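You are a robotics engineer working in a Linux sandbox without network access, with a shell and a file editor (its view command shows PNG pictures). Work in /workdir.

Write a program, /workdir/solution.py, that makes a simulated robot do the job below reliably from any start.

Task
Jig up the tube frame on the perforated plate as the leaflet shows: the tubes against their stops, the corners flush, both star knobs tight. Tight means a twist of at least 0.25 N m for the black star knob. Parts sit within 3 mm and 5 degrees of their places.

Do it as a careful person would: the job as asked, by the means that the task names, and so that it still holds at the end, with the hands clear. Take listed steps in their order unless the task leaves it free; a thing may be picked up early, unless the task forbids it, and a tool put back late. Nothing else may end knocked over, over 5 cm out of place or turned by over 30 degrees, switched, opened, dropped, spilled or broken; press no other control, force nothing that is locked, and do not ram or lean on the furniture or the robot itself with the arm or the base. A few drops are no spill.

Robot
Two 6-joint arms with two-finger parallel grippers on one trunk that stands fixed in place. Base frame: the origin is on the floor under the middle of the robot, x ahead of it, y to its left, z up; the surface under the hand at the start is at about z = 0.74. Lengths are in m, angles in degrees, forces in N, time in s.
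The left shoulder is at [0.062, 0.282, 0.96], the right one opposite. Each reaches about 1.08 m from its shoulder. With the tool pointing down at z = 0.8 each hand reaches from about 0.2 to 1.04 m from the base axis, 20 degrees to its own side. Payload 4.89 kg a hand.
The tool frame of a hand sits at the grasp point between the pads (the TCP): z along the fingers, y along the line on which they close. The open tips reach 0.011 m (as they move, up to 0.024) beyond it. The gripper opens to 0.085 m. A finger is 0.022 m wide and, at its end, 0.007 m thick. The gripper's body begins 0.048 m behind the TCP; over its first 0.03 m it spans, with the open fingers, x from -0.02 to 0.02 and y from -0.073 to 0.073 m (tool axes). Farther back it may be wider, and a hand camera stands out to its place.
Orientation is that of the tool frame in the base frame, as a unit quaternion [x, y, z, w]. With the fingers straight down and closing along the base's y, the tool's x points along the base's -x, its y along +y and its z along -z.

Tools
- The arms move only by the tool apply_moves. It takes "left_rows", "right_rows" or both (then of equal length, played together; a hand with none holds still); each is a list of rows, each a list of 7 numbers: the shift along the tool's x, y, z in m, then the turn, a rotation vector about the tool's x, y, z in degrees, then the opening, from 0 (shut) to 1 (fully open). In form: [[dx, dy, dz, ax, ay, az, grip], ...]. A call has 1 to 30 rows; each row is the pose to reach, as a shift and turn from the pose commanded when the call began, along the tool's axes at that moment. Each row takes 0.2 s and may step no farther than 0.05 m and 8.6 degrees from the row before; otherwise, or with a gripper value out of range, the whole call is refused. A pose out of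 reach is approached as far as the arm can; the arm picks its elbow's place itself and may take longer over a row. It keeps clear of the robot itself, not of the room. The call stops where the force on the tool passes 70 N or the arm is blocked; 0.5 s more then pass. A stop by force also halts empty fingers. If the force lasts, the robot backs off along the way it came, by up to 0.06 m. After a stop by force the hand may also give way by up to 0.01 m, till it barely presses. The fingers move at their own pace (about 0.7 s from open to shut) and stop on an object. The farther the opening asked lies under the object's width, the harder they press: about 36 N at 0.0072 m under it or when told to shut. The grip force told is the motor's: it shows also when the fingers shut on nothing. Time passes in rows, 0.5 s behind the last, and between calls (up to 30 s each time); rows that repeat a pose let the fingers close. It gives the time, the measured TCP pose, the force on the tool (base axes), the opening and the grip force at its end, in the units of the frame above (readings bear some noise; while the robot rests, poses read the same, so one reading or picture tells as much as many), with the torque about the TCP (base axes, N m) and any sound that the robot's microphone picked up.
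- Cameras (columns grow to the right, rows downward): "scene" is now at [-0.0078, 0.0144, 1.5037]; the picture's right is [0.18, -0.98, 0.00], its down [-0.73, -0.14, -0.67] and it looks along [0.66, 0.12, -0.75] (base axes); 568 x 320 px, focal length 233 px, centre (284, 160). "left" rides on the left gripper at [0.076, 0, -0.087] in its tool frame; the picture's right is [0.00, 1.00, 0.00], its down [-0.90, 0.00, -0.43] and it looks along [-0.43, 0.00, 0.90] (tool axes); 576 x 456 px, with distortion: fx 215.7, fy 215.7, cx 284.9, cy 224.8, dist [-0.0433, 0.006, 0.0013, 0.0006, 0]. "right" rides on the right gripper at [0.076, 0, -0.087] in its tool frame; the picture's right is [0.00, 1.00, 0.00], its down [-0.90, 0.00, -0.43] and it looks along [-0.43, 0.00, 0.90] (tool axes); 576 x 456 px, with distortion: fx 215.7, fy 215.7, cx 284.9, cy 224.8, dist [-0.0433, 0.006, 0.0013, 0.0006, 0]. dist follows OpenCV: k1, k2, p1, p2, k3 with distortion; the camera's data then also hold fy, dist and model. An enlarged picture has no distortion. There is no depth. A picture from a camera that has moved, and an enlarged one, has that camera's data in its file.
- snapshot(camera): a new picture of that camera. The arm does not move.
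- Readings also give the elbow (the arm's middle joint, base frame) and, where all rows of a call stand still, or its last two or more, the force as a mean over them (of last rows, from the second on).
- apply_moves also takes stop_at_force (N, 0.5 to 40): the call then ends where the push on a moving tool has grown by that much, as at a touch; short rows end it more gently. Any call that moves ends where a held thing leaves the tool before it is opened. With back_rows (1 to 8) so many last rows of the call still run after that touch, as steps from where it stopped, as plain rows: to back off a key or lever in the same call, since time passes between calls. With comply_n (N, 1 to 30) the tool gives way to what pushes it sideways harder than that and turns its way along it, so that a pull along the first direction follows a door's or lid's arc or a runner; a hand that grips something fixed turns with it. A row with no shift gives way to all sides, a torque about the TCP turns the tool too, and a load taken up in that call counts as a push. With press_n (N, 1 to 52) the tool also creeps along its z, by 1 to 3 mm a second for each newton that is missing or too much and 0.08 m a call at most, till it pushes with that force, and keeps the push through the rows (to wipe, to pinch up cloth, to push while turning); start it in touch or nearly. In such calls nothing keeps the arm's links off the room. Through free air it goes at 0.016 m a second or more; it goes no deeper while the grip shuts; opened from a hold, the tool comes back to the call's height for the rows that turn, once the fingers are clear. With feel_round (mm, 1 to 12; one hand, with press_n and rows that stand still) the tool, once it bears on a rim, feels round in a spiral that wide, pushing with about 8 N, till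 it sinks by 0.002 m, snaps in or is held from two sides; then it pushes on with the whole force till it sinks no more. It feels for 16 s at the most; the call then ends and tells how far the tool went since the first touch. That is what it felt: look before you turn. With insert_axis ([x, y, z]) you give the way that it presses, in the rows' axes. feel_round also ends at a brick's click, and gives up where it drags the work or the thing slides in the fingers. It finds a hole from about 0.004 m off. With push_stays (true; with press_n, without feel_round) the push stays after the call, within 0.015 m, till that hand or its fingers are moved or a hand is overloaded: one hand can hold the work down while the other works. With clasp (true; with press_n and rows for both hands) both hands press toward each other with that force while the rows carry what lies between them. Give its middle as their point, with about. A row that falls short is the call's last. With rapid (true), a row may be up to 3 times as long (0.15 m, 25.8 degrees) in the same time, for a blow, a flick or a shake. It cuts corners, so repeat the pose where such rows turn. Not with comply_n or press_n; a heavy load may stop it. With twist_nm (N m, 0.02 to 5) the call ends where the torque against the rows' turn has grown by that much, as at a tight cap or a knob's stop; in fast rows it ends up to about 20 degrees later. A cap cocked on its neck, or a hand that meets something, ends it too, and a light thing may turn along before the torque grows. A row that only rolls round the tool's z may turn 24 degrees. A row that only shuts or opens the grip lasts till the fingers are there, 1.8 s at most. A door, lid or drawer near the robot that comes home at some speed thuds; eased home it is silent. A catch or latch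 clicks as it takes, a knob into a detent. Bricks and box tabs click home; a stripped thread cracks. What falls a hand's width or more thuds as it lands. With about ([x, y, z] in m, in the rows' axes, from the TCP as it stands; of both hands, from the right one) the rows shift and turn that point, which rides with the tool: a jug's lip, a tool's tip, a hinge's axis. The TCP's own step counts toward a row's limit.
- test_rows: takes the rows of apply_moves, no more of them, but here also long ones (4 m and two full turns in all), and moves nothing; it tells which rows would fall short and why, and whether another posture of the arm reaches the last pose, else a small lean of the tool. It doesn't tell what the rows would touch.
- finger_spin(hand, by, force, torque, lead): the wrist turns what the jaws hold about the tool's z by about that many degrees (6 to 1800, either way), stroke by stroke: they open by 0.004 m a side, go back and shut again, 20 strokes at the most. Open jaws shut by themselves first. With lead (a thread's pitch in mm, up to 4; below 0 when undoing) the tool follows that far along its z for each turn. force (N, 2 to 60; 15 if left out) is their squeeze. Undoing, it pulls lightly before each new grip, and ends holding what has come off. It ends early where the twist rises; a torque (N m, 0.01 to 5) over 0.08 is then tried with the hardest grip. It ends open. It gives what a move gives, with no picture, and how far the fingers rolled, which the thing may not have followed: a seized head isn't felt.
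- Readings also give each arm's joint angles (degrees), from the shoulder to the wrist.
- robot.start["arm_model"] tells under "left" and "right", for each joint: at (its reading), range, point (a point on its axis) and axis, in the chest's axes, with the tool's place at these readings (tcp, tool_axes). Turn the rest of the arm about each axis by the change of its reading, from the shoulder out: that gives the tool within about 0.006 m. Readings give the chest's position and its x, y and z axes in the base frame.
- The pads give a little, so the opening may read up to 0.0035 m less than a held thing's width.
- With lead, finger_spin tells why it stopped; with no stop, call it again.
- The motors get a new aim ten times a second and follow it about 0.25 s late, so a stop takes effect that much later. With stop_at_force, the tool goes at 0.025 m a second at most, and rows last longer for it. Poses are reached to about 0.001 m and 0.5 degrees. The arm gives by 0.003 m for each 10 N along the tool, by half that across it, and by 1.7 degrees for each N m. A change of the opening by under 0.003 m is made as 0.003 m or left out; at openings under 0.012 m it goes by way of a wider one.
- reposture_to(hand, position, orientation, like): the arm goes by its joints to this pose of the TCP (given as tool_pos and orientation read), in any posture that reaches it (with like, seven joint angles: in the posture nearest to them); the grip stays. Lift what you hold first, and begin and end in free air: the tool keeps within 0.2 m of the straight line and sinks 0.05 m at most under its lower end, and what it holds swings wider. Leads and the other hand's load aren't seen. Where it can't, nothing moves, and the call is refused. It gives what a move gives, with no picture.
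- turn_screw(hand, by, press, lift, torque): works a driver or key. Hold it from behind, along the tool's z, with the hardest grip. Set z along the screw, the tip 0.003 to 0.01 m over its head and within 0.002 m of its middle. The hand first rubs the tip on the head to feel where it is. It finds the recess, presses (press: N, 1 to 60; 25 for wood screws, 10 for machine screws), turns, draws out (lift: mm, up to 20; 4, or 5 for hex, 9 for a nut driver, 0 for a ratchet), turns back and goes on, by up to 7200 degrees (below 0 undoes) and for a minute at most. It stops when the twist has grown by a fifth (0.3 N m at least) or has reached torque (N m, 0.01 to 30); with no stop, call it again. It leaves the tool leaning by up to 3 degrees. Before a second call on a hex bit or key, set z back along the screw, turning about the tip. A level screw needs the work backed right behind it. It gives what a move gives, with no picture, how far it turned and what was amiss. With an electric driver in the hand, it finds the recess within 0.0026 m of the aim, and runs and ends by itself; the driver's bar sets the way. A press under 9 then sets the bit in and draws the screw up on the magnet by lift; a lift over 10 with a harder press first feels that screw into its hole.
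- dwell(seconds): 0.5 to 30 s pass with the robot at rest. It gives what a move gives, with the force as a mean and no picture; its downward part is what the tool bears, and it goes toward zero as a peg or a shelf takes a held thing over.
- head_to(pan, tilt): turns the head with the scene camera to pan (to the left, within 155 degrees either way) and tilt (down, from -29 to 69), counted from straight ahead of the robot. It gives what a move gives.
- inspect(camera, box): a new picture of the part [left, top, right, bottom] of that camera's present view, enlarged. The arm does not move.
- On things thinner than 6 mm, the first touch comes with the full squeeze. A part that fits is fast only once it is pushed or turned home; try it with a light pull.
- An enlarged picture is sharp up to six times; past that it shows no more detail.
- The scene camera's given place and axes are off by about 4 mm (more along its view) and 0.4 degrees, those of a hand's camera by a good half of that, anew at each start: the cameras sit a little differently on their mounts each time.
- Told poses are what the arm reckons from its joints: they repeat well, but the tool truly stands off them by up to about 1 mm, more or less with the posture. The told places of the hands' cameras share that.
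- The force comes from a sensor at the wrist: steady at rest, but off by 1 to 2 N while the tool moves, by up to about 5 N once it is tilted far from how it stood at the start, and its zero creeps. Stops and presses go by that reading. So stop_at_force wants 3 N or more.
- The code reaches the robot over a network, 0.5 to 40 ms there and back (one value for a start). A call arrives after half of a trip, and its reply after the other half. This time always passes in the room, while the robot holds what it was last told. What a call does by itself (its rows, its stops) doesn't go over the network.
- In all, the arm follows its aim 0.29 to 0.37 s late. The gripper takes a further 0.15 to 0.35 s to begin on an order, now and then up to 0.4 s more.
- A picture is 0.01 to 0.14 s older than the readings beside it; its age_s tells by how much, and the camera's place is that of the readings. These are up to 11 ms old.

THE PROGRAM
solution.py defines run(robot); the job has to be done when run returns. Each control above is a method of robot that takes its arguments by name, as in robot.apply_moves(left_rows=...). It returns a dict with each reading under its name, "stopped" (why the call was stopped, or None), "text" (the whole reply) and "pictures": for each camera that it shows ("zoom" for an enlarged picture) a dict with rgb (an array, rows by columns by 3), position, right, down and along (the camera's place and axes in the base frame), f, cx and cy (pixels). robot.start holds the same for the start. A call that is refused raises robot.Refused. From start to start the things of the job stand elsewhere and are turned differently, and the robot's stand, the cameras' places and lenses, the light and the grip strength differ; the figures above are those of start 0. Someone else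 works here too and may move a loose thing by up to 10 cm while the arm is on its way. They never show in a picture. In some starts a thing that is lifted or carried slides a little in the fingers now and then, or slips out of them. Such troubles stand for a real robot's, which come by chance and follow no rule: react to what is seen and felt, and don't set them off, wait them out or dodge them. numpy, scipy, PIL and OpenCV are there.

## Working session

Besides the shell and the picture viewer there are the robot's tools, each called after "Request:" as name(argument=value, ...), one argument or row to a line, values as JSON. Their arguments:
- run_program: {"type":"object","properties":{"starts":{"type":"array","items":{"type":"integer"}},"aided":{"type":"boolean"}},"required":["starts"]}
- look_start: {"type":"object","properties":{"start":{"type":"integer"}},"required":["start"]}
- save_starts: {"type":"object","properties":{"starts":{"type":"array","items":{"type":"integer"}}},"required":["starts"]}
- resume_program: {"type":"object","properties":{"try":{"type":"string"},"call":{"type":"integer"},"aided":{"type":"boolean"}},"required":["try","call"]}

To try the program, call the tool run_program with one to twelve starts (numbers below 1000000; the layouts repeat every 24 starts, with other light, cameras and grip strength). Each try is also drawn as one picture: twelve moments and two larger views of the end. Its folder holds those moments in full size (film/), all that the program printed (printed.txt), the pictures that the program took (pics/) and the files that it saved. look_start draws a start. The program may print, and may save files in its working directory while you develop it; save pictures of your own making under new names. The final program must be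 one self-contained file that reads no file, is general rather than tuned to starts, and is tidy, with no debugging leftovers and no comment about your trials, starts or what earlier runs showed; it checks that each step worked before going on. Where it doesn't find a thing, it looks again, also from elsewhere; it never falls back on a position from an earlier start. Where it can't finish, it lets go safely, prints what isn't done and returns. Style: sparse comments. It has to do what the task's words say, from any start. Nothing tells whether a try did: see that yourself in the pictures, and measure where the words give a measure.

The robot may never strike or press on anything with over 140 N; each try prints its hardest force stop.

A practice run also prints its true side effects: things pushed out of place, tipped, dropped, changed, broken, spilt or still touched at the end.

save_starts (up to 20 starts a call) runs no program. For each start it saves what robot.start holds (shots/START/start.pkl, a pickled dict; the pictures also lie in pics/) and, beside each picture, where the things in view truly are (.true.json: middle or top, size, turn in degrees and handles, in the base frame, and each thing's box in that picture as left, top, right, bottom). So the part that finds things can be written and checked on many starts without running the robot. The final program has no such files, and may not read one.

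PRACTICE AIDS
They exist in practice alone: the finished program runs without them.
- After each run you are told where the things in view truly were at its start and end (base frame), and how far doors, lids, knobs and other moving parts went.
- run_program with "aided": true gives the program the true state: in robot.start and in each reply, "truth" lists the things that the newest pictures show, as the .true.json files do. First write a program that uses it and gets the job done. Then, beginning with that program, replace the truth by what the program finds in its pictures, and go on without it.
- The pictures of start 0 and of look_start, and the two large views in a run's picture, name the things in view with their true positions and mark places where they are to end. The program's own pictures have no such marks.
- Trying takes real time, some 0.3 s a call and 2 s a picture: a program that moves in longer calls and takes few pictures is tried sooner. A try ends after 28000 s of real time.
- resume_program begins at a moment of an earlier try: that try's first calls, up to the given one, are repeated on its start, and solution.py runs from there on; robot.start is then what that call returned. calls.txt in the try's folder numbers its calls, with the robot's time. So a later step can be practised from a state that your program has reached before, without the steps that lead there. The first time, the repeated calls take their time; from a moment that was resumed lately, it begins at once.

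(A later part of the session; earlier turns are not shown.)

```bash
cd /workdir && sed -n 1,520p solution.py
```

```text
"""Jig up the tube frame on the perforated plate, in the leaflet's order.

Stops go in B1 F1 A3 G3 B5 F5 and pins in D2 D4; then come the long tubes, short tubes,
cross plate, clamp bars, thrust rings and star knobs. Lengths are in m, angles in degrees.
"""
import copy
from collections import Counter, namedtuple
from contextlib import suppress
from dataclasses import dataclass, replace
from functools import cache
from itertools import chain, islice, product, zip_longest

import cv2
import numpy as np
from scipy.optimize import least_squares
from scipy.spatial.transform import Rotation

MM = 0.001
TABLE = 0.740
PLATE_TOP = TABLE + 42 * MM
PLATE_UNDERSIDE = TABLE + 28 * MM
RACK_TOP = TABLE + 24 * MM
STUD_TOP = PLATE_TOP + 62 * MM
SHANK = 18 * MM
HOLE_PITCH = 50 * MM
THREAD_PITCH = 1.5 * MM
STUDS = ("B3", "F3")
HOLES = [c + r for c in "ABCDEFG" for r in "12345" if c + r not in STUDS]
UP = np.array([0.0, 0.0, 1.0])
DOWN = np.diag([-1.0, 1.0, -1.0])


# ---------------------------------------------------------------- geometry

def turn(vector):
    return Rotation.from_rotvec(np.asarray(vector, float), degrees=True).as_matrix()


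def turn_of(matrix):
    return Rotation.from_matrix(matrix).as_rotvec(degrees=True)


def rot_y(angle):
    c, s = np.cos(np.radians(angle)), np.sin(np.radians(angle))
    return np.array([[c, 0, s], [0, 1, 0], [-s, 0, c]])


def rot_z(angle):
    c, s = np.cos(np.radians(angle)), np.sin(np.radians(angle))
    return np.array([[c, -s, 0], [s, c, 0], [0, 0, 1]])


def unit(v):
    return v / (np.linalg.norm(v, axis=-1, keepdims=True) + 1e-12)


def wrap(angle, period=360):
    return (angle + period / 2) % period - period / 2


def heading(v):
    return float(np.degrees(np.arctan2(v[1], v[0])))


def from_vertical(v):
    return float(np.degrees(np.arccos(np.clip(v[2], -1, 1))))


def apart(a, b):
    return float(np.hypot(a[0] - b[0], a[1] - b[1]))


class Pose:
    def __init__(self, p, R=None):
        self.p = np.array(p, float)
        self.R = np.eye(3) if R is None else R

    def __matmul__(self, other):
        return Pose(self.p + self.R @ other.p, self.R @ other.R)

    def inverse(self):
        return Pose(-self.R.T @ self.p, self.R.T)

    def to_world(self, points):
        return np.asarray(points) @ self.R.T + self.p

    def to_local(self, points):
        return (np.asarray(points) - self.p) @ self.R

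    def shifted(self, shift):
        return Pose(self.p + shift, self.R)

    @property
    def yaw(self):
        return heading(self.R[:, 0])


def hole(name):
    """A hole's place in the plate's frame, whose origin is the middle of its top."""
    return np.array([int(name[1]) - 3, 3 - "ABCDEFG".index(name[0]), 0]) * HOLE_PITCH


# ---------------------------------------------------------------- shapes

def circle(radius, z, centre=(0, 0), lobes=0.0, count=None):
    """Points of a level circle (or six-lobed star) and their tangents."""
    count = count or int(np.clip(radius * 4000, 16, 72))
    a = np.linspace(0, 2 * np.pi, count, endpoint=False)[:, None] + [0, 1e-3]
    r = radius * (1 + lobes * np.cos(6 * a))
    points = np.stack([centre[0] + r * np.cos(a), centre[1] + r * np.sin(a), z + 0 * a], -1)
    return points[:, 0], unit(points[:, 1] - points[:, 0])


def segment(a, b, count):
    a, b = np.array(a, float), np.array(b, float)
    share = (np.arange(count)[:, None] + 0.5) / count
    return a + share * (b - a), np.tile(unit(b - a), (count, 1))


def joined(curves):
    return tuple(np.concatenate(c) for c in zip(*curves))


class Turned:
    """A part turned about its z axis; the profile holds (radius, z, lobes) in mm, from the foot up."""

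    def __init__(self, profile, solids, bore=()):
        self.profile = np.array([(r * MM, z * MM, lobes) for r, z, lobes in profile])
        self.bore = [(r * MM, z * MM) for r, z in bore]
        self.solids = [(r * MM, None, z0 * MM, z1 * MM) for r, z0, z1 in solids]
        self.height = self.profile[-1, 1]
        self.radius = max(s[0] for s in self.solids)

    def contains(self, points):
        r, z, lobes = self.profile.T
        z = z + np.arange(len(z)) * 1e-9
        outer = np.interp(points[..., 2], z, r, left=0, right=0)
        angle = np.arctan2(points[..., 1], points[..., 0])
        outer = outer * (1 + np.interp(points[..., 2], z, lobes) * np.cos(6 * angle))
        radial = np.hypot(points[..., 0], points[..., 1])
        inner = np.interp(points[..., 2], *np.array(self.bore).T[::-1]) + 0.05 * MM if self.bore else -1
        return (radial < outer - 0.05 * MM) & (radial > inner)

    def edges(self, eye, held):
        """The rims and outline that can be seen from the eye."""
        curves = [circle(r, z, lobes=lobes) for r, z, lobes in self.profile]
        curves += [circle(r, z) for r, z in self.bore]
        toward, distance = np.arctan2(eye[1], eye[0]), np.hypot(eye[0], eye[1])
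        for (r0, z0, lobes), (r1, z1, _) in zip(self.profile, self.profile[1:]):
            if r0 == r1 and not lobes and distance > 2 * r0:
                for a in toward + np.arccos(r0 / distance) * np.array([-1, 1]):
                    x, y = r0 * np.cos(a), r0 * np.sin(a)
                    curves.append(segment((x, y, z0), (x, y, z1), int((z1 - z0) / (1.5 * MM))))
        points, tangents = joined(curves)
        steps = np.geomspace(0.3 * MM, 60 * MM, 40)[:, None]
        seen = ~self.contains(points[:, None] + unit(eye - points)[:, None] * steps).any(1)
        return points[seen], tangents[seen]


class Block:
    """A bar or tube along its x axis, with holes through its top; sizes in mm."""

    def __init__(self, length, width, height, holes=(), rounding=0.0):
        self.length, self.width, self.height = length * MM, width * MM, height * MM
        self.holes = [(x * MM, r * MM) for x, r in holes]
        self.rounding = rounding * MM
        self.solids = [(self.length / 2, self.width / 2, 0, self.height)]
        self.radius = np.hypot(self.length, self.width) / 2

    def contains(self, points):
        x, y, z = np.moveaxis(points, -1, 0)
        inside = (abs(x) < self.length / 2) & (abs(y) < self.width / 2) & (z >= 0) & (z <= self.height)
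        for at, radius in self.holes:
            inside &= np.hypot(x - at, y) > radius
        return inside

    def edges(self, eye, held):
        """The top's edges and, where no neighbour can hide it, the end that faces the eye."""
        a, b, h, r = self.length / 2, self.width / 2 - self.rounding, self.height, self.rounding
        curves = [segment((s * a, -b, h), (s * a, b, h), 20) for s in (-1, 1)]
        for s in (-1, 1):
            if held and s * eye[0] > a + 0.1 * eye[2]:
                curves += [segment((s * a, -b, z), (s * a, b, z), 20) for z in ((0, h - r) if r else (0,))]
                curves += [segment((s * a, y, r), (s * a, y, h - r), int(h / 0.002)) for y in {-b - r, -b, b, b + r}]
            ray = unit(np.array([b - s * eye[1], eye[2] - h + r]))
            y, z = r * (ray[::-1] if ray[0] > -0.1 else np.full(2, 0.7))
            curves.append(segment((-a, s * (b + y), h - r + z), (a, s * (b + y), h - r + z), 40))
        return joined(curves + [circle(radius, h, (x, 0), count=32) for x, radius in self.holes])


class Plate:
    rims = joined([circle(8 * MM, 0, hole(name), count=20) for name in HOLES])

    def edges(self, eye, held):
        return self.rims


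SHAPES = {
    "stop": Turned([(6.9, 0, 0), (7.7, 0.8, 0), (7.7, 18, 0), (12.5, 18, 0), (12.5, 39, 0), (11.5, 40, 0)],
                   [(7.7, 0, 18), (12.5, 18, 40)]),
    "pin": Turned([(6.9, 0, 0), (7.7, 0.8, 0), (7.7, 18, 0), (11, 18, 0), (11, 25.3, 0), (10.3, 26, 0),
                   (6, 26, 0), (6, 41, 0), (3.5, 48, 0)], [(7.7, 0, 18), (11, 18, 26), (6, 26, 48)]),
    "ring": Turned([(13, 0, 0), (13.8, 0.8, 0), (13.8, 8.2, 0), (13, 9, 0)], [(13.8, 0, 9)],
                   bore=[(6.3, 0), (5.3, 1), (5.3, 8), (6.3, 9)]),
    "knob": Turned([(10, 0, 0), (10, 12, 0), (20.7, 12, 0.06), (20.7, 23, 0.06), (18.3, 26, 0.06)],
                   [(10, 0, 12), (22, 12, 26)]),
    "long tube": Block(274, 25, 25, rounding=2),
    "short tube": Block(123, 25, 25, rounding=2),
    "cross plate": Block(123, 40, 10, holes=[(-50, 6.4), (50, 6.4)]),
    "bar": Block(160, 40, 12, holes=[(0, 5.5)]),
    "plate": Plate(),
    "rack": Block(195, 95, 24),
    "leaflet": Block(24, 420, 1),
}
COUNTS = {"stop": 6, "pin": 2, "long tube": 2, "short tube": 2, "cross plate": 1, "bar": 2, "ring": 2, "knob": 2}
COLOURS = dict.fromkeys(SHAPES, "metal") | {"pin": "brass", "knob": "black", "bar": "orange", "rack": "blue"}
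TILTS = dict.fromkeys(SHAPES, (0,)) | {"stop": (0, 90, 180), "pin": (0, 90), "knob": (0, 50, 90, 180)}


@dataclass(eq=False)
class Part:
    kind: str
    pose: Pose
    merit: float = 0.0

    @classmethod
    def resting(cls, kind, place, floor, yaw=0.0, tilt=0):
        shape, R = SHAPES[kind], rot_z(yaw) @ rot_y(tilt)
        lowest = min(z * R[2, 2] + radius * R[2, 0] for radius, _, *ends in shape.solids for z in ends)
        return cls(kind, Pose([*(place[:2] - R[:2, 2] * shape.height / 2), floor - lowest], R))

    @property
    def shape(self):
        return SHAPES[self.kind]

    @property
    def colour(self):
        return COLOURS[self.kind]

    @property
    def middle(self):
        return self.pose.to_world(UP * self.shape.height / 2)

    @property
    def tilt(self):
        """The nearest of the tilts at which the part can rest."""
        angle = from_vertical(self.pose.R[:, 2])
        return min(TILTS[self.kind], key=lambda tilt: abs(tilt - angle))

    @property
    def round(self):
        """Whether it looks the same from all sides."""
        return isinstance(self.shape, Turned) and abs(self.pose.R[2, 2]) > 0.995

    @property
    def axis(self):
        return self.pose.R[:, 0 if isinstance(self.shape, Block) else 2]

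    @property
    def bearing(self):
        return heading(self.axis)

    @property
    def level(self):
        """The pose rolled about the part's axis till its y axis is level."""
        pitch = from_vertical(self.axis) - 90 * isinstance(self.shape, Block)
        return self.turned(rot_z(self.bearing) @ rot_y(pitch)).pose

    def turned(self, R):
        return replace(self, pose=Pose(self.middle - R[:, 2] * self.shape.height / 2, R))

    def shifted(self, shift):
        return replace(self, pose=self.pose.shifted(shift))

    def settled(self, floor):
        rest = Part.resting(self.kind, self.middle, floor, self.bearing, self.tilt)
        return rest if isinstance(self.shape, Block) else rest.turned(rest.pose.R @ self.level.R.T @ self.pose.R)

    def surfaces(self, spacing):
        return [self.pose.to_world(surface(*solid, spacing)) for solid in self.shape.solids]

    def skin(self, spacing=4 * MM):
        return np.concatenate(self.surfaces(spacing))

    def heights(self):
        z = self.skin(1)[:, 2]
        return z.min(), z.max()

    def solids(self):
        solids = []
        for points in self.surfaces(1):
            foot = Pose([*points.mean(0)[:2], points[:, 2].min()], rot_z(self.bearing))
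            a, b, _ = abs(foot.to_local(points)).max(0)
            solids.append(Solid(foot, a, None if self.round else b, points[:, 2].max()))
        return solids


# An upright box with half sizes a and b, or a cylinder of radius a, from its foot to its top.
Solid = namedtuple("Solid", "foot a b top")


def box_grid(low, high, spacing):
    """Points on the surface of a box."""
    counts = [int(np.ceil(abs(b - a) / spacing)) + 1 for a, b in zip(low, high)]
    index = np.indices(counts).reshape(3, -1).T
    last = np.maximum(np.array(counts) - 1, 1)
    return low + (high - low) * (index / last)[((index == 0) | (index == last)).any(1)]


def surface(a, b, z0, z1, spacing):
    if b is None:
        return np.concatenate([circle(a, z, count=24)[0] for z in np.linspace(z0, z1, 4)])
    return box_grid(np.array([-a, -b, z0]), np.array([a, b, z1]), spacing)


def outside(solid, points):
    """Level distance of the points from a solid's footprint, negative within it."""
    place, a, b, _ = solid
    x, y, _ = np.moveaxis(place.to_local(points), -1, 0)
    if b is None:
        return np.hypot(x, y) - a
    x, y = abs(x) - a, abs(y) - b
    return np.hypot(np.maximum(x, 0), np.maximum(y, 0)) + np.minimum(np.maximum(x, y), 0)


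def clearance(points, solids, under=False):
    """The least gap to the solids, a gap above one counting fourfold. With under, the room below them is free."""
    least = 0.05
    low, high = points.min(0), points.max(0)
    for solid in solids:
        place, a, b, top = solid
        reach = a + (b or 0) + max(least, 0)
        if (place.p[:2] > low[:2] - reach).all() and (place.p[:2] < high[:2] + reach).all():
            near = points[(points[:, 2] < top + max(least, 0) / 4) & (points[:, 2] > under * place.p[2])]
            if len(near):
                least = min(least, float(np.maximum(outside(solid, near), 4 * (near[:, 2] - top)).min()))
    return least


# ---------------------------------------------------------------- the hand's outline

FULL_OPENING = 0.085


def tip_reach(opening):
    """How far the finger tips stand beyond the TCP."""
    link = 57.5 * MM
    return 24 * MM - link + np.sqrt(link ** 2 - (opening / 2 - 5.7 * MM) ** 2)


def hand_boxes(opening):
    """Fingers, links and palm as (low corner, high corner) in the tool frame."""
    tip, pad = tip_reach(opening), opening / 2
    boxes = []
    for half_x, inner, outer, start, end in ((11, 0, 7.5, 0, 38), (8, 7, 14, 6, 40), (14, 0, 22, 39, 48),
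                                             (19, 0, 32, 45, 60), (20, -4, 42, 60, 80)):
        low = np.array([-half_x * MM, pad + inner * MM, tip - end * MM])
        high = np.array([half_x * MM, min(pad + outer * MM, 0.076), tip - start * MM])
        boxes += [(low, high), (low * [1, -1, 1], high * [1, -1, 1])]
    boxes.append((np.array([-0.021, -0.074, -0.085]), np.array([0.021, 0.074, -0.047])))
    return boxes


@cache
def hand_points(opening):
    """Points on the hand, its camera and the wrist, in the tool frame."""
    boxes = hand_boxes(opening)
    points = [box_grid(*box, (3.8 if k < 4 else 7) * MM) for k, box in enumerate(boxes)]
    points.append(box_grid(np.array([0.02, -0.024, -0.125]), np.array([0.108, 0.024, -0.076]), 9 * MM))
    points += [circle(0.04 if z > -0.17 else 0.065, z, count=24)[0] for z in np.arange(-0.085, -0.3, -0.02)]
    return np.concatenate(points)


# ---------------------------------------------------------------- pictures

def sample(image, uv):
    flat = (uv.reshape(-1, 2) - 0.5).astype(np.float32)
    count = len(flat)
    flat = np.pad(flat, ((0, -count % 512), (0, 0))).reshape(-1, 512, 2)
    values = cv2.remap(image, flat, None, cv2.INTER_LINEAR)
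    return values.reshape(-1, *image.shape[2:])[:count].reshape(*uv.shape[:-1], *image.shape[2:])


def ramp(x, start, end):
    return np.clip((x - start) / (end - start), 0, 1)


class View:
    """A picture and its camera. The mount corrects the camera's told place; wood is the table's usual tone."""

    def __init__(self, picture, mount=None, tool=None, opening=None, wood=(-0.25, -0.11, 4.9)):
        self.rgb = np.asarray(picture["rgb"], np.float32)
        u, _, v = np.linalg.svd(np.array([picture[k] for k in ("right", "down", "along")], float).T)
        self.told = Pose(picture["position"], u @ v)
        self.camera = self.told @ mount if mount else self.told
        self.f, self.centre = picture["f"], np.array([picture["cx"], picture["cy"]])
        self.distortion = picture.get("dist")
        self.tool, self.opening = tool, opening
        self.tensors, self.colours = {}, {}
        red, green, blue = np.moveaxis(np.log(cv2.GaussianBlur(self.rgb, (0, 0), 1) + 6), -1, 0)
        tones = np.dstack([blue - green, green - red, (red + green + blue) / 3])
        wooden = (abs(tones[..., 0] + 0.28) < 0.17) & (abs(tones[..., 1] + 0.11) < 0.13)
        self.wood = np.median(tones[wooden], 0) if wooden.mean() > 0.2 else np.float32(wood)
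        self.tones = tones - self.wood
        self.free = np.zeros(self.rgb.shape[:2], np.float32)
        self.free[2:-2, 2:-2] = 1
        self.frame = self.free.copy()
        if tool:
            self.free = self.without([tool.to_world(box_grid(*box, 0.02)) for box in hand_boxes(opening)]).free

    def without(self, bodies):
        """The same view with the outlines of these convex bodies (sets of points) left out."""
        view = copy.copy(self)
        view.free = self.free.copy()
        for points in bodies:
            points = points[self.camera.to_local(points)[:, 2] > 0.01]
            if len(points):
                pixels = np.clip(self.project(points), -2e4, 2e4).astype(np.int32)
                cv2.fillConvexPoly(view.free, cv2.convexHull(pixels), 0)
        return view

    def colour(self, name):
        """How well each pixel fits a material, judged against the table's wood."""
        if not self.colours:
            a, b, light = np.moveaxis(self.tones, -1, 0)
            cool = 2 * a + 1.4 * b
            grey = ramp(cool, 0.2, 0.55) * ramp(cool, 1.9, 1.5) * ramp(b - 0.73 * a, 0.14, 0.08)
            self.colours |= {
                "metal": grey * ramp(light, -1, 0.1),
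                "black": ramp(light, -0.4, -0.7) * ramp(cool, 0.1, 0.4) * ramp(cool, 1.7, 1.3),
                "orange": ramp(b, -0.22, -0.35),
                "brass": ramp(a, -0.15, -0.4) * ramp(b, -0.35, -0.22),
                "blue": ramp(cool, 1.4, 1.8),
                "wood": ramp(abs(cool), 0.45, 0.3),
            }
        return self.colours[name]

    def project(self, points, camera=None):
        q = (camera or self.camera).to_local(points)
        xy = q[..., :2] / np.maximum(q[..., 2:], 1e-3)
        if self.distortion is not None:
            k1, k2, p1, p2 = self.distortion[:4]
            x, y = xy[..., 0], xy[..., 1]
            r = np.minimum(x * x + y * y, 4)
            gain = 1 + k1 * r + k2 * r * r
            xy = np.stack([x * gain + 2 * p1 * x * y + p2 * (r + 2 * x * x),
                           y * gain + 2 * p2 * x * y + p1 * (r + 2 * y * y)], -1)
        return xy * self.f + self.centre

    def pixel_size(self, point):
        return float(np.linalg.norm(point - self.camera.p)) / self.f

    def shows(self, points):
        return sample(self.free, self.project(points)) > 0.99

    def gradients(self, blur):
        """Colour structure tensor, in units of the picture's noise."""
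        if blur not in self.tensors:
            rgb = cv2.GaussianBlur(self.rgb, (0, 0), blur)
            hues = np.diff(np.log(rgb + 25), axis=2)
            image = np.dstack([np.sqrt(rgb.mean(2) + 6), 3 * hues])
            gx, gy = cv2.Sobel(image, -1, 1, 0) * blur / 8, cv2.Sobel(image, -1, 0, 1) * blur / 8
            tensor = np.dstack([(gx * gx).sum(2), (gx * gy).sum(2), (gy * gy).sum(2)])
            noise = np.percentile((tensor[..., 0] + tensor[..., 2])[::3, ::3], 35)
            self.tensors[blur] = tensor / np.float32(6 * noise + 0.002)
        return self.tensors[blur]

    def edge_strength(self, uv, normals, blur):
        """Squared colour gradient across a curve, less what runs along it."""
        xx, xy, yy = np.moveaxis(sample(self.gradients(blur), uv), -1, 0)
        nx, ny = normals[..., 0], normals[..., 1]
        across = xx * nx * nx + 2 * xy * nx * ny + yy * ny * ny
        return np.maximum(across - 4 * (xx + yy - across), 0)

    def outline(self, shape, pose, held=False):
        """The shape's edge points in view (in its own frame), their pixels, normals and tangents."""
        points, tangents = shape.edges(pose.to_local(self.camera.p), held)
        world = pose.to_world(points)
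        uv = self.project(world)
        along = unit(self.project(pose.to_world(points + tangents * 1e-4)) - uv)
        seen = sample(self.free, uv) > 0.99
        if held:
            between = abs(self.tool.to_local(world)[:, 1]) < self.opening / 2 + 1.5 * MM
            seen |= between & (sample(self.frame, uv) > 0.99) & (self.tool.to_local(world)[:, 0] > -0.1)
        return points[seen], uv[seen], (along[:, ::-1] * [1, -1])[seen], tangents[seen]

    def edge_offsets(self, uv, normals, reach, blur):
        """The offset in pixels from each point to the edge near it, and whether there is one."""
        steps = np.arange(-reach - 1, reach + 1.01, 0.5)
        g = np.sqrt(self.edge_strength(uv[:, None] + normals[:, None] * steps[:, None], normals[:, None], blur))
        peaks = (g[:, 1:-1] >= g[:, :-2]) & (g[:, 1:-1] > g[:, 2:])
        merit = peaks * np.sqrt(g[:, 1:-1]) * np.exp(-0.7 * (steps[1:-1] / reach) ** 2)
        k = merit.argmax(1) + 1
        a, b, c = (g[np.arange(len(g)), np.clip(k + j, 0, len(steps) - 1)] for j in (-2, 0, 2))
        offset = steps[k] + np.clip(0.5 * (a - c) / np.minimum(a - 2 * b + c, -1e-6), -0.5, 0.5)
        return offset, (merit.max(1) > 0) & (b > 1)


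def moved(pose, motions, amounts, pivot):
    """The pose after a sum of motions, each a shift and a turn about the pivot."""
    motion = np.asarray(amounts) @ motions
    R = turn(motion[3:])
    return Pose(pivot + R @ (pose.p - pivot) + motion[:3], R @ pose.R)


def shift_along(axis):
    return np.r_[np.asarray(axis) * MM, 0, 0, 0]


def turn_about(axis):
    return np.r_[0, 0, 0, axis]


SLIDE = np.array([shift_along([1, 0, 0]), shift_along([0, 1, 0])])
SLIDE_AND_TURN = np.vstack([SLIDE, turn_about(UP)])
FREE = np.array([motion(axis) for motion in (shift_along, turn_about) for axis in np.eye(3)])


def search(views, shape, poses, axes, spans, held=False, steps=16):
    """The poses, each shifted along the axes to where its edges match best; the best match first."""
```

```bash
cd /workdir && sed -n 520,1000p solution.py
```

```text
    """The poses, each shifted along the axes to where its edges match best; the best match first."""
    size = np.mean([view.pixel_size(poses[0].p) for view in views])
    blur = min((1, 2, 3, 5, 8), key=lambda b: abs(b - spans[-1] / size / steps))
    grids = [np.linspace(-s, s, 2 * int(np.ceil(s / size / blur)) + 1) for s in spans]
    shifts = np.stack(np.meshgrid(*grids), -1).reshape(-1, len(spans))
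    matches = []
    for pose in poses:
        scores = np.zeros(len(shifts))
        for view in views:
            points, uv, normals, _ = view.outline(shape, pose, held)
            if len(points) >= 20:
                thin = slice(None, None, len(points) * len(views) // 160 + 1)
                world, uv, normals = pose.to_world(points[thin]), uv[thin], normals[thin]
                rates = np.array([(view.project(world + axis * MM) - uv) / MM for axis in axes])
                g = np.sqrt(view.edge_strength(uv + np.tensordot(shifts, rates, 1), normals, blur))
                scores += (g / (g + 2)).mean(1)
        matches.append((scores.max(), pose.shifted(shifts[scores.argmax()] @ np.array(axes)) if scores.any() else pose))
    return [pose for _, pose in sorted(matches, key=lambda match: -match[0])]


def edge_misfit(view, shape, pose, nudged, reach, held):
    """For each edge point: offset, whether found, whether lengthwise, tolerance, and rates for the nudged poses."""
    points, uv, normals, tangents = view.outline(shape, pose, held)
    if len(points) < 20:
        return np.zeros((0, 4 + len(nudged)))
    offset, found = view.edge_offsets(uv, normals, reach, 1)
    tolerance = np.full(len(uv), np.clip(0.6 * MM / view.pixel_size(pose.p), 1.2, 2))
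    rates = [((view.project(other.to_world(points)) - uv) * normals).sum(1) for other in nudged]
    return np.column_stack([offset, found, abs(tangents[:, 0]) > 0.7, tolerance, *rates])


def refine(views, shape, pose, motions, doubt=None, pivot=None, held=False, reaches=(4, 2.5, 1.5)):
    """Fit the shape's edges to the pictures. Gives the pose and the share of edge points that agree."""
    pivot = pose.p if pivot is None else pivot
    weights = 1 / np.array(doubt if doubt is not None else [5.0] * len(motions))
    x, agree = np.zeros(len(motions)), 0.0
    for reach in reaches:
        now, *nudged = (moved(pose, motions, x + 0.1 * e, pivot) for e in np.eye(len(x) + 1)[:, 1:])
        table = np.concatenate([edge_misfit(view, shape, now, nudged, reach, held) for view in views])
        (offset, found, lengthwise, tolerance), rates = table[:, :4].T, table[:, 4:] / 0.1
        if found.sum() < 12:
            return pose, 0.0
        step = np.zeros(len(x))
        for _ in range(6):
            w = found / (1 + ((offset - rates @ step) / (0.2 + 0.25 * reach)) ** 2) ** 2
            step = np.linalg.solve((rates.T * w) @ rates + np.diag(weights ** 2),
                                   (rates.T * w) @ offset - weights ** 2 * x)
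        x += step
        good = found * (abs(offset - rates @ step) < tolerance)
        agree = min(float(good[side].mean()) for side in (lengthwise == 1, lengthwise == 0) if side.sum() >= 10)
    return moved(pose, motions, x, pivot), agree


def level_grid(low, high, z, size):
    """Points of a level plane; rows run along x and columns along y."""
    x, y = np.meshgrid(np.arange(low[0], high[0], size), np.arange(low[1], high[1], size), indexing="ij")
    return np.dstack([x, y, np.full_like(x, z)])


def find_plate(views):
    """Rough pose of the plate, from its grid of dark holes."""
    size, spots = 2.5 * MM, 0
    grid = level_grid((0.2, -0.7), (1.3, 0.7), PLATE_TOP, size)
    for view in views:
        blue, seen = sample(np.log(view.rgb[..., 2] + 10), view.project(grid)), view.shows(grid)
        closed = cv2.morphologyEx(blue, cv2.MORPH_CLOSE, np.ones((11, 11)))
        dark = np.minimum(closed - blue, 0.5) * seen
        spots = spots + cv2.GaussianBlur(dark, (0, 0), 1.5) - cv2.GaussianBlur(dark, (0, 0), 5)
    best = (0.0, None)
    for yaw in np.arange(-40, 40.1, 1.0):
        kernel = np.zeros((161, 161), np.float32)
        for name in HOLES:
            kernel[tuple(np.round(80 + (rot_z(yaw) @ hole(name))[:2] / size).astype(int))] = 1 / len(HOLES)
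        score = cv2.filter2D(spots, -1, kernel, borderType=cv2.BORDER_CONSTANT)
        if score.max() > best[0]:
            best = (float(score.max()), Pose(grid.reshape(-1, 3)[score.argmax()], rot_z(yaw)))
    return best[1] if best[0] > 0.06 else None


def calibrate(views, plate):
    """The camera's mount error and the plate's pose, from views of the plate with the wrist turned."""
    shape = SHAPES["plate"]
    found = []
    for view in views:
        poses = [plate @ Pose([0, 0, 0], rot_z(a)) for a in (-1, 0, 1)]
        pose = search([view], shape, poses, np.eye(3)[:2], (12 * MM, 12 * MM))[0]
        pose, agree = refine([view], shape, pose, FREE, reaches=(5, 4, 2.5, 1.5))
        points, uv, normals, _ = view.outline(shape, pose)
        offset, good = view.edge_offsets(uv, normals, 1.5, 1)
        if agree > 0.4:
            found.append((view, points[good], (uv + normals * offset[:, None])[good], normals[good]))
    if len(found) < 3:
        return None

    def unpack(x):
        return Pose(x[3:6] * MM, turn(x[6:])), moved(plate, SLIDE_AND_TURN, x[:3], plate.p)

    def misfit(x):
        mount, pose = unpack(x)
        parts = [((v.project(pose.to_world(p), v.told @ mount) - uv) * n).sum(1) for v, p, uv, n in found]
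        return np.concatenate(parts + [x[3:6] / 3, x[6:] / 0.4])

    fit = least_squares(misfit, np.zeros(9), loss="soft_l1", f_scale=0.5)
    return unpack(fit.x) if np.median(abs(fit.fun)) < 0.8 else None


# ---------------------------------------------------------------- finding things

CELL = 2 * MM
ROOM = 35 * MM
BY_SIZE = ("long tube", "cross plate", "bar", "short tube", "knob", "ring", "pin", "stop")


@cache
def outline_mask(kind, tilt):
    """A resting part's outline from above, on a grid, and the height at which it lies."""
    part = Part.resting(kind, (0, 0), 0, tilt=tilt)
    half = CELL * np.ceil(max(part.shape.radius, part.shape.height / 2) / CELL + 6)
    heights = np.arange(0.5 * MM, 0.05, MM)
    grids = [level_grid((-half, -half), (half + MM, half + MM), z, CELL) for z in heights]
    layers = np.array([part.shape.contains(part.pose.to_local(grid)) for grid in grids])
    areas = layers.sum((1, 2))
    height = heights[areas >= (0.99 if tilt == 90 else 0.8) * areas.max()].max()
    return layers.any(0).astype(np.float32), height


def filled(view, part):
    """How well nearly all of the part's face has its colour."""
    mask, height = outline_mask(part.kind, part.tilt)
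    cells = np.argwhere(cv2.erode(mask, np.ones((3, 3))) > 0) - (len(mask) - 1) / 2
    level = Part.resting(part.kind, (0, 0), 0, tilt=part.tilt).pose
    face = (part.pose @ level.inverse()).to_world(np.c_[cells * CELL, np.full(len(cells), height)])
    seen = view.shows(face)
    if seen.mean() < 0.3:
        return 0.0
    values = sample(view.colour(part.colour), view.project(face[seen]))
    return float(np.percentile(values, 12 if part.colour == "metal" else 30))


def angle_step(shape):
    return float(np.clip(0.2 / shape.radius, 1.5, 10))


def confirmed(view, part, span):
    """The part fitted to the edges within span of its place, or None if it isn't there."""
    shape, pivot = part.shape, part.middle
    motions, yaws, spins = SLIDE, [0], [0]
    if not part.round:
        motions, yaws = SLIDE_AND_TURN, np.array([-1, 0, 1]) * min(span / shape.radius * 20, 6)
    if part.kind == "knob":
        motions, spins = np.vstack([motions, turn_about(part.axis)]), range(0, 60, 10)
    poses = [part.turned(rot_z(yaw) @ part.pose.R @ rot_z(spin)).pose for yaw, spin in product(yaws, spins)]
    found, expected = (refine([view], shape, pose, motions, pivot=pivot, reaches=(3, 2, 1.5))
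                       for pose in (search([view], shape, poses, np.eye(3)[:2], (span, span))[0], part.pose))
    pose, agree = expected if expected[1] > found[1] + 0.1 else found
    part = replace(part, pose=pose, merit=agree)
    if isinstance(shape, Block):
        return part if agree > 0.35 and filled(view, part) > 0.25 else None
    close = view.pixel_size(pivot) < 0.7 * MM
    return part if close and agree > 0.45 or agree > 0.2 and filled(view, part) > 0.25 else None


def contrast(views, part):
    """How much more of the part's colour lies within its outline than in a band round it; metal also shines."""
    within, round_it = [[(0, 0)]], [[(0, 0)]]
    for view in views:
        body, size = np.zeros(view.free.shape, np.uint8), 2 * int(5 * MM / view.pixel_size(part.middle)) + 1
        for points in part.surfaces(1):
            cv2.fillConvexPoly(body, cv2.convexHull(view.project(points).astype(np.int32)), 1)
        band = cv2.dilate(body, np.ones((size, size), np.uint8)) - body
        for pixels, mask in ((within, body * view.free > 0), (round_it, band * view.free > 0)):
            pixels.append(np.c_[view.colour(part.colour)[mask], view.tones[mask, 2]])
    colour, light = np.concatenate(within).mean(0) - np.concatenate(round_it).mean(0)
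    return float(max(colour, min(2 * colour, light, 0.7)) if part.colour == "metal" else colour)


def fitted(views, part, motions):
    doubt = [5 if motion[:3].any() else 10 for motion in motions]
    pose, agree = refine(views, part.shape, part.pose, motions, doubt, part.middle, reaches=(7, 5, 4, 3, 2, 1.5))
    return Part(part.kind, pose, agree + contrast(views, Part(part.kind, pose)))


def located(views, guess):
    """The best fit of a part that lies near the guess in any attitude, from views of several sides."""
    shape, step = guess.shape, angle_step(guess.shape)
    if isinstance(shape, Block):
        turns = [guess.pose.R @ rot_z(yaw * step) @ rot_y(pitch) @ turn([roll, 0, 0])
                 for yaw in range(-2, 3) for pitch in np.arange(-24, 25, 2 * step) for roll in (0, -20, 20)]
        spans = (shape.length / 6, 12 * MM, 15 * MM)
    else:
        turns = [rot_z(yaw) @ rot_y(tilt) @ rot_z(spin) for tilt in range(0, 91 if guess.kind == "ring" else 181, 18)
                 for yaw in np.linspace(0, 360, int(20 * np.sin(np.radians(tilt))) + 1, endpoint=False)
                 for spin in ((0, 20, 40) if guess.kind == "knob" else (0,))]
        spans = (12 * MM, 12 * MM, 15 * MM)
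    poses = search(views, shape, [guess.turned(R).pose for R in turns], rot_z(guess.pose.yaw).T, spans, steps=6)
    rough = [part for part in (Part(guess.kind, pose) for pose in poses[:130]) if not sunk(part)]
    starts = [guess] + rough[:4] + sorted(rough[4:], key=lambda part: -contrast(views, part))[:5]
    return max((fitted(views, part, FREE) for part in starts), key=lambda part: part.merit - sunk(part))


def overlap(a, b):
    return min(outside(solid, a.skin(0.01)).min() for solid in b.solids()) < -5 * MM


def sunk(part):
    return part.heights()[0] < TABLE - 6 * MM


def perched(part):
    """Whether the part stands out higher than it would on the table or in the rack."""
    return part.heights()[1] > Part.resting(part.kind, (0, 0), TABLE, tilt=part.tilt).heights()[1] + 8 * MM


def best_first(parts):
    return sorted(parts, key=lambda part: -part.merit)


def best_view(views, part):
    skin = part.skin(0.01)
    return max(views, key=lambda view: view.shows(skin).mean() ** 4 / np.linalg.norm(view.camera.p - part.middle) ** 2)


class Survey:
    """Views of a level patch, searched as one picture from above."""

    def __init__(self, views, low, high):
        self.views, self.low, self.high = views, low, high

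    def picture(self, colour, z):
        grid = level_grid(self.low, self.high, z, CELL)
        total, weights = np.zeros((2, *grid.shape[:2]), np.float32)
        for view in self.views:
            uv = view.project(grid)
            weight = (sample(view.free, uv) > 0.99) / np.linalg.norm(grid - view.camera.p, axis=2) ** 8
            total += weight * sample(view.colour(colour), uv)
            weights += weight
        return total / np.maximum(weights, 1e-9)

    def candidates(self, kind, floor, tilt=0, most=1):
        """Places where the part's outline is filled with its colour and its surroundings are not."""
        mask, height = outline_mask(kind, tilt)
        picture = self.picture(COLOURS[kind], floor + height) ** (1 if floor < PLATE_TOP else 2)
        shape, yaws = SHAPES[kind], [0.0]
        if tilt % 180 or isinstance(shape, Block):
            yaws = np.arange(0, 360 if tilt else 180, angle_step(shape)) - 90
        best, best_yaw = np.zeros((2, *picture.shape), np.float32)
        for yaw in yaws:
            turned = cv2.warpAffine(mask, cv2.getRotationMatrix2D(((len(mask) - 1) / 2,) * 2, yaw, 1), mask.shape)
            border = cv2.dilate(turned, cv2.getStructuringElement(cv2.MORPH_ELLIPSE, (7, 7))) - turned
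            kernel = turned / turned.sum() - border / border.sum()
            score = cv2.filter2D(picture, -1, kernel, borderType=cv2.BORDER_REPLICATE)
            best_yaw[score > best] = yaw
            best = np.maximum(best, score)
        grid, found = level_grid(self.low, self.high, floor, CELL), []
        while len(found) < most and best.max() > 0.12:
            at = np.unravel_index(best.argmax(), best.shape)
            part = replace(Part.resting(kind, grid[at], floor, float(best_yaw[at]), tilt), merit=float(best[at]))
            found.append(part)
            for solid in part.solids():
                best[outside(solid, grid) < 6 * MM] = 0
        return found

    def parts(self, rack):
        """The parts that rest on the table or stand in the rack."""
        found = []
        for kind in BY_SIZE:
            fits = []
            for tilt in TILTS[kind]:
                for guess in self.candidates(kind, TABLE, tilt, COUNTS[kind] + 8):
                    if rack and outside(rack.solids()[0], guess.middle) < -5 * MM:
                        guess = guess.shifted(UP * (RACK_TOP - TABLE - SHANK * (kind in ("stop", "pin") and tilt == 0)))
                    if not any(overlap(guess, other) for other in found):
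                        if part := confirmed(best_view(self.views, guess), guess, 6 * MM):
                            likelihood = 1 if tilt in (0, 90) else 0.7
                            fits.append(replace(part, merit=(part.merit + 0.3) * guess.merit ** 2 * likelihood))
            for part in best_first(fits):
                if sum(p.kind == kind for p in found) < COUNTS[kind] and not any(overlap(part, p) for p in found):
                    found.append(part)
        return found


def unobstructed(view, solids, z, margin=0.0):
    """The view without as much of the solids as stands higher than z."""
    bodies = [foot.to_world(surface(a + margin, b and b + margin, max(z - foot.p[2], 0), top - foot.p[2], 0.03))
              for foot, a, b, top in solids if top > z + 0.1 * MM]
    return view.without(bodies)


def solids_of(parts):
    return [solid for part in parts for solid in part.solids()]


class Bench:
    """What stands on the table."""

    def __init__(self, plate):
        self.plate = plate
        self.leaflet = self.rack = None
        self.loose, self.placed, self.misses = [], [], []
        self.bare = self.corners = None

    def on_plate(self, y, a, b, bottom, top):
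        return Solid(self.plate @ Pose([0, y * MM, bottom - PLATE_TOP]), a * MM, b and b * MM, top)

    @property
    def known(self):
        return self.loose + self.placed

    @property
    def slab(self):
        return self.on_plate(0, 125, 175, PLATE_UNDERSIDE, PLATE_TOP)

    def fixtures(self):
        """The plate with its feet, studs and nuts."""
        solids = [self.slab]
        for side in (-1, 1):
            solids += [self.on_plate(side * 125, 147, 16, TABLE, TABLE + 8 * MM),
                       self.on_plate(side * 100, 5, None, PLATE_TOP, STUD_TOP),
                       self.on_plate(side * 100, 9.5, None, PLATE_TOP, PLATE_TOP + 10 * MM)]
        return solids

    def tent(self):
        """The leaflet, which stands like a roof behind its front edge."""
        if self.leaflet is None:
            return []
        foot, shares = self.leaflet.pose @ Pose([0.083, 0, 0]), np.arange(0, 1, 1 / 15)
        return [Solid(foot, 0.098 - 0.095 * share, 0.213, TABLE + 0.019 + 0.285 * share) for share in shares]

    def solids(self, but=None):
        parts = [part for part in [self.rack] + self.known if part and part is not but]
        return self.fixtures() + self.tent() + solids_of(parts)

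    def inland(self, points):
        """How far the points are from the table's nearest edge."""
        xy = np.asarray(points)[..., :2]
        return np.minimum(xy - self.corners[0], self.corners[1] - xy).min(-1)

    def supports(self, part):
        """The heights of the table and of all that lies under the part."""
        skin = part.skin(0.01)
        return [TABLE] + [solid.top for solid in self.solids(but=part) if outside(solid, skin).min() < 3 * MM]

    def clear_view(self, view, part):
        return unobstructed(view, self.solids(but=part), part.heights()[1] - 5 * MM)

    def survey(self, views, floor=TABLE):
        views = [unobstructed(unobstructed(view, self.tent(), TABLE), self.fixtures(), floor) for view in views]
        return Survey(views, *(self.plate.p[:2] + [[-0.25, -0.68], [0.45, 0.68]]))

    def missing(self, kind):
        return COUNTS[kind] - sum(part.kind == kind for part in self.known)

    def take_stock(self, views):
        """Find the leaflet, the rack, the loose parts and the bare spots of the table."""
        behind = Survey(self.survey(views).views, *(self.plate.p[:2] + [[0.12, -0.45], [0.4, 0.45]]))
        for leaflet in behind.candidates("leaflet", TABLE):
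            self.leaflet = leaflet
        table = self.survey(views)
        for rack in table.candidates("rack", TABLE):
            self.rack = confirmed(best_view(table.views, rack), rack, 25 * MM) or rack
        self.loose = table.parts(self.rack)
        room = cv2.distanceTransform(np.pad(table.picture("wood", TABLE) > 0.5, 1).astype(np.uint8), cv2.DIST_L2, 3)
        grid, roomy = level_grid(table.low, table.high, TABLE, CELL), room[1:-1, 1:-1] * CELL > ROOM
        self.bare = grid[::10, ::10][roomy[::10, ::10]]
        self.corners = grid[roomy, :2].min(0) - ROOM, grid[roomy, :2].max(0) + ROOM

    def still_there(self, views, part):
        seen = confirmed(best_view([self.clear_view(view, part) for view in views], part), part, 4 * MM)
        return seen is not None and apart(seen.middle, part.middle) < 4 * MM

    def suspects(self, views, kind):
        """Patches of a kind's colour that no known part accounts for, as guesses at several heights."""
        alike = solids_of(part for part in self.known if part.colour == COLOURS[kind])
        views, guesses = [unobstructed(view, alike, TABLE, 2 * MM) for view in views], []
        for floor in np.arange(TABLE, STUD_TOP, 22 * MM):
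            survey, kept = self.survey(views, floor), []
            for guess in best_first(g for tilt in TILTS[kind] for g in survey.candidates(kind, floor, tilt, 8)):
                if (self.inland(guess.middle) > 0 and floor < max(self.supports(guess)) + 12 * MM
                        and all(apart(guess.middle, other.middle) > 12 * MM for other in kept)):
                    kept.append(guess)
            guesses += kept
        return best_first(guesses)

    def under_edge(self, views, kind, side):
        """The likeliest places for a small part under the plate's edge on one side."""
        guesses = []
        for tilt, x, y in product(TILTS[kind], range(-125, 126, 10), (154, 166)):
            for yaw in range(0, 360, 90) if tilt % 180 else (0,):
                guess = Part.resting(kind, self.plate.to_world([x * MM, side * y * MM, 0]), TABLE, yaw, tilt)
                if guess.heights()[1] < PLATE_UNDERSIDE:
                    guesses.append(guess)
        views = [self.clear_view(view, guesses[0]) for view in views if guesses]
        return best_first(replace(guess, merit=contrast(views, guess)) for guess in guesses)[:3]

    def stray(self, views, guesses):
        """The part that the views show near the guesses, or None. It rests flat unless it clearly fits better askew."""
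        for count in (len(guesses), 2):
            guesses = best_first(located([self.clear_view(view, g) for view in views], g) for g in guesses[:count])
        for part in guesses:
            if part.merit > 0.7 and not any(p.shape.contains(p.pose.to_local(part.middle)) for p in self.known):
                floors = self.supports(part)
                if part.kind in ("stop", "pin") and part.tilt == 0:
                    floors += [floor - SHANK for floor in floors if floor in (PLATE_TOP, RACK_TOP)]
                floor = min(floors, key=lambda z: abs(z - part.heights()[0]))
                flat = fitted([self.clear_view(view, part) for view in views], part.settled(floor), SLIDE_AND_TURN)
                gap = abs(flat.skin(1) - part.skin(1))[:, 2].max()
                return flat if gap < 3 * MM or gap < 8 * MM and flat.merit > part.merit - 0.12 else part
        return None

    def way_out(self, part):
        """The level shift that the part needs before it can be lifted past the plate's edge."""
        skin, (foot, *halves, _) = part.skin(0.01), self.slab
        gaps = outside(self.slab, skin)
        beside = gaps[skin[:, 2] > PLATE_UNDERSIDE].min(initial=MM)
        if part.middle[2] > PLATE_UNDERSIDE or gaps.min() > beside - 0.5 * MM:
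            return np.zeros(3)
        outs = [(sign * foot.R[:, k], halves[k]) for k, sign in product((0, 1), (1, -1))]
        return min((out * (half + 3 * MM - ((skin - foot.p) @ out).min()) for out, half in outs), key=np.linalg.norm)

    def covered(self, part):
        return any(other.heights()[0] > part.heights()[1] - MM and overlap(other, part) for other in self.placed)


# ---------------------------------------------------------------- arms
# An aim is [x, y, z, yaw, lean]: the fingers always close along a level line, and lean
# tips them about that line, away from the hand's camera.

WRIST = np.array([0, 0, -0.24])


def aim_at(point, yaw=0.0, lean=0.0):
    return np.array([*point, yaw, lean], float)


def tool_pose(aim):
    return Pose(aim[:3], rot_z(aim[3]) @ rot_y(-aim[4]) @ DOWN)


def aim_of(tool, near_yaw):
    yaw = near_yaw + wrap(heading(tool.R[:, 1]) - 90 - near_yaw)
    ahead = rot_z(-yaw) @ tool.R[:, 2]
    return aim_at(tool.p, yaw, np.degrees(np.arctan2(ahead[0], -ahead[2])))


def shifted(aim, shift):
    return aim + np.r_[shift, 0, 0]


def raised(aim, by):
    return shifted(aim, UP * by)


def backed(aim):
    return shifted(aim, -0.06 * tool_pose(aim).R[:, 2])


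def at_height(aim, z):
    return raised(aim, z - aim[2])


class Arm:
    def __init__(self, robot, side):
        self.robot, self.side = robot, side
        self.sign = 1 if side == "left" else -1
        start = robot.start
        model = start["arm_model"][side]
        used = [i for i, (low, high) in enumerate(model["range"]) if high > low]
        chest = Pose(start["chest position"], np.array(start["chest axes"]).T)
        self.used = used
        self.home = np.array(model["at"])[used]
        self.limits = np.array(model["range"])[used]
        self.points = chest.to_world(np.array(model["point"])[used])
        self.axes = unit(np.array(model["axis"])[used] @ chest.R.T)
        self.home_tool = chest @ Pose(model["tcp"], np.array(model["tool_axes"]).T)
        self.read(start)
        self.grip = min(self.opening / FULL_OPENING, 1.0)
        self.mount = None
        self.lens = View(start["pictures"][side])
        self.camera_on_tool = self.tool.inverse() @ self.lens.told

    def read(self, reply):
```

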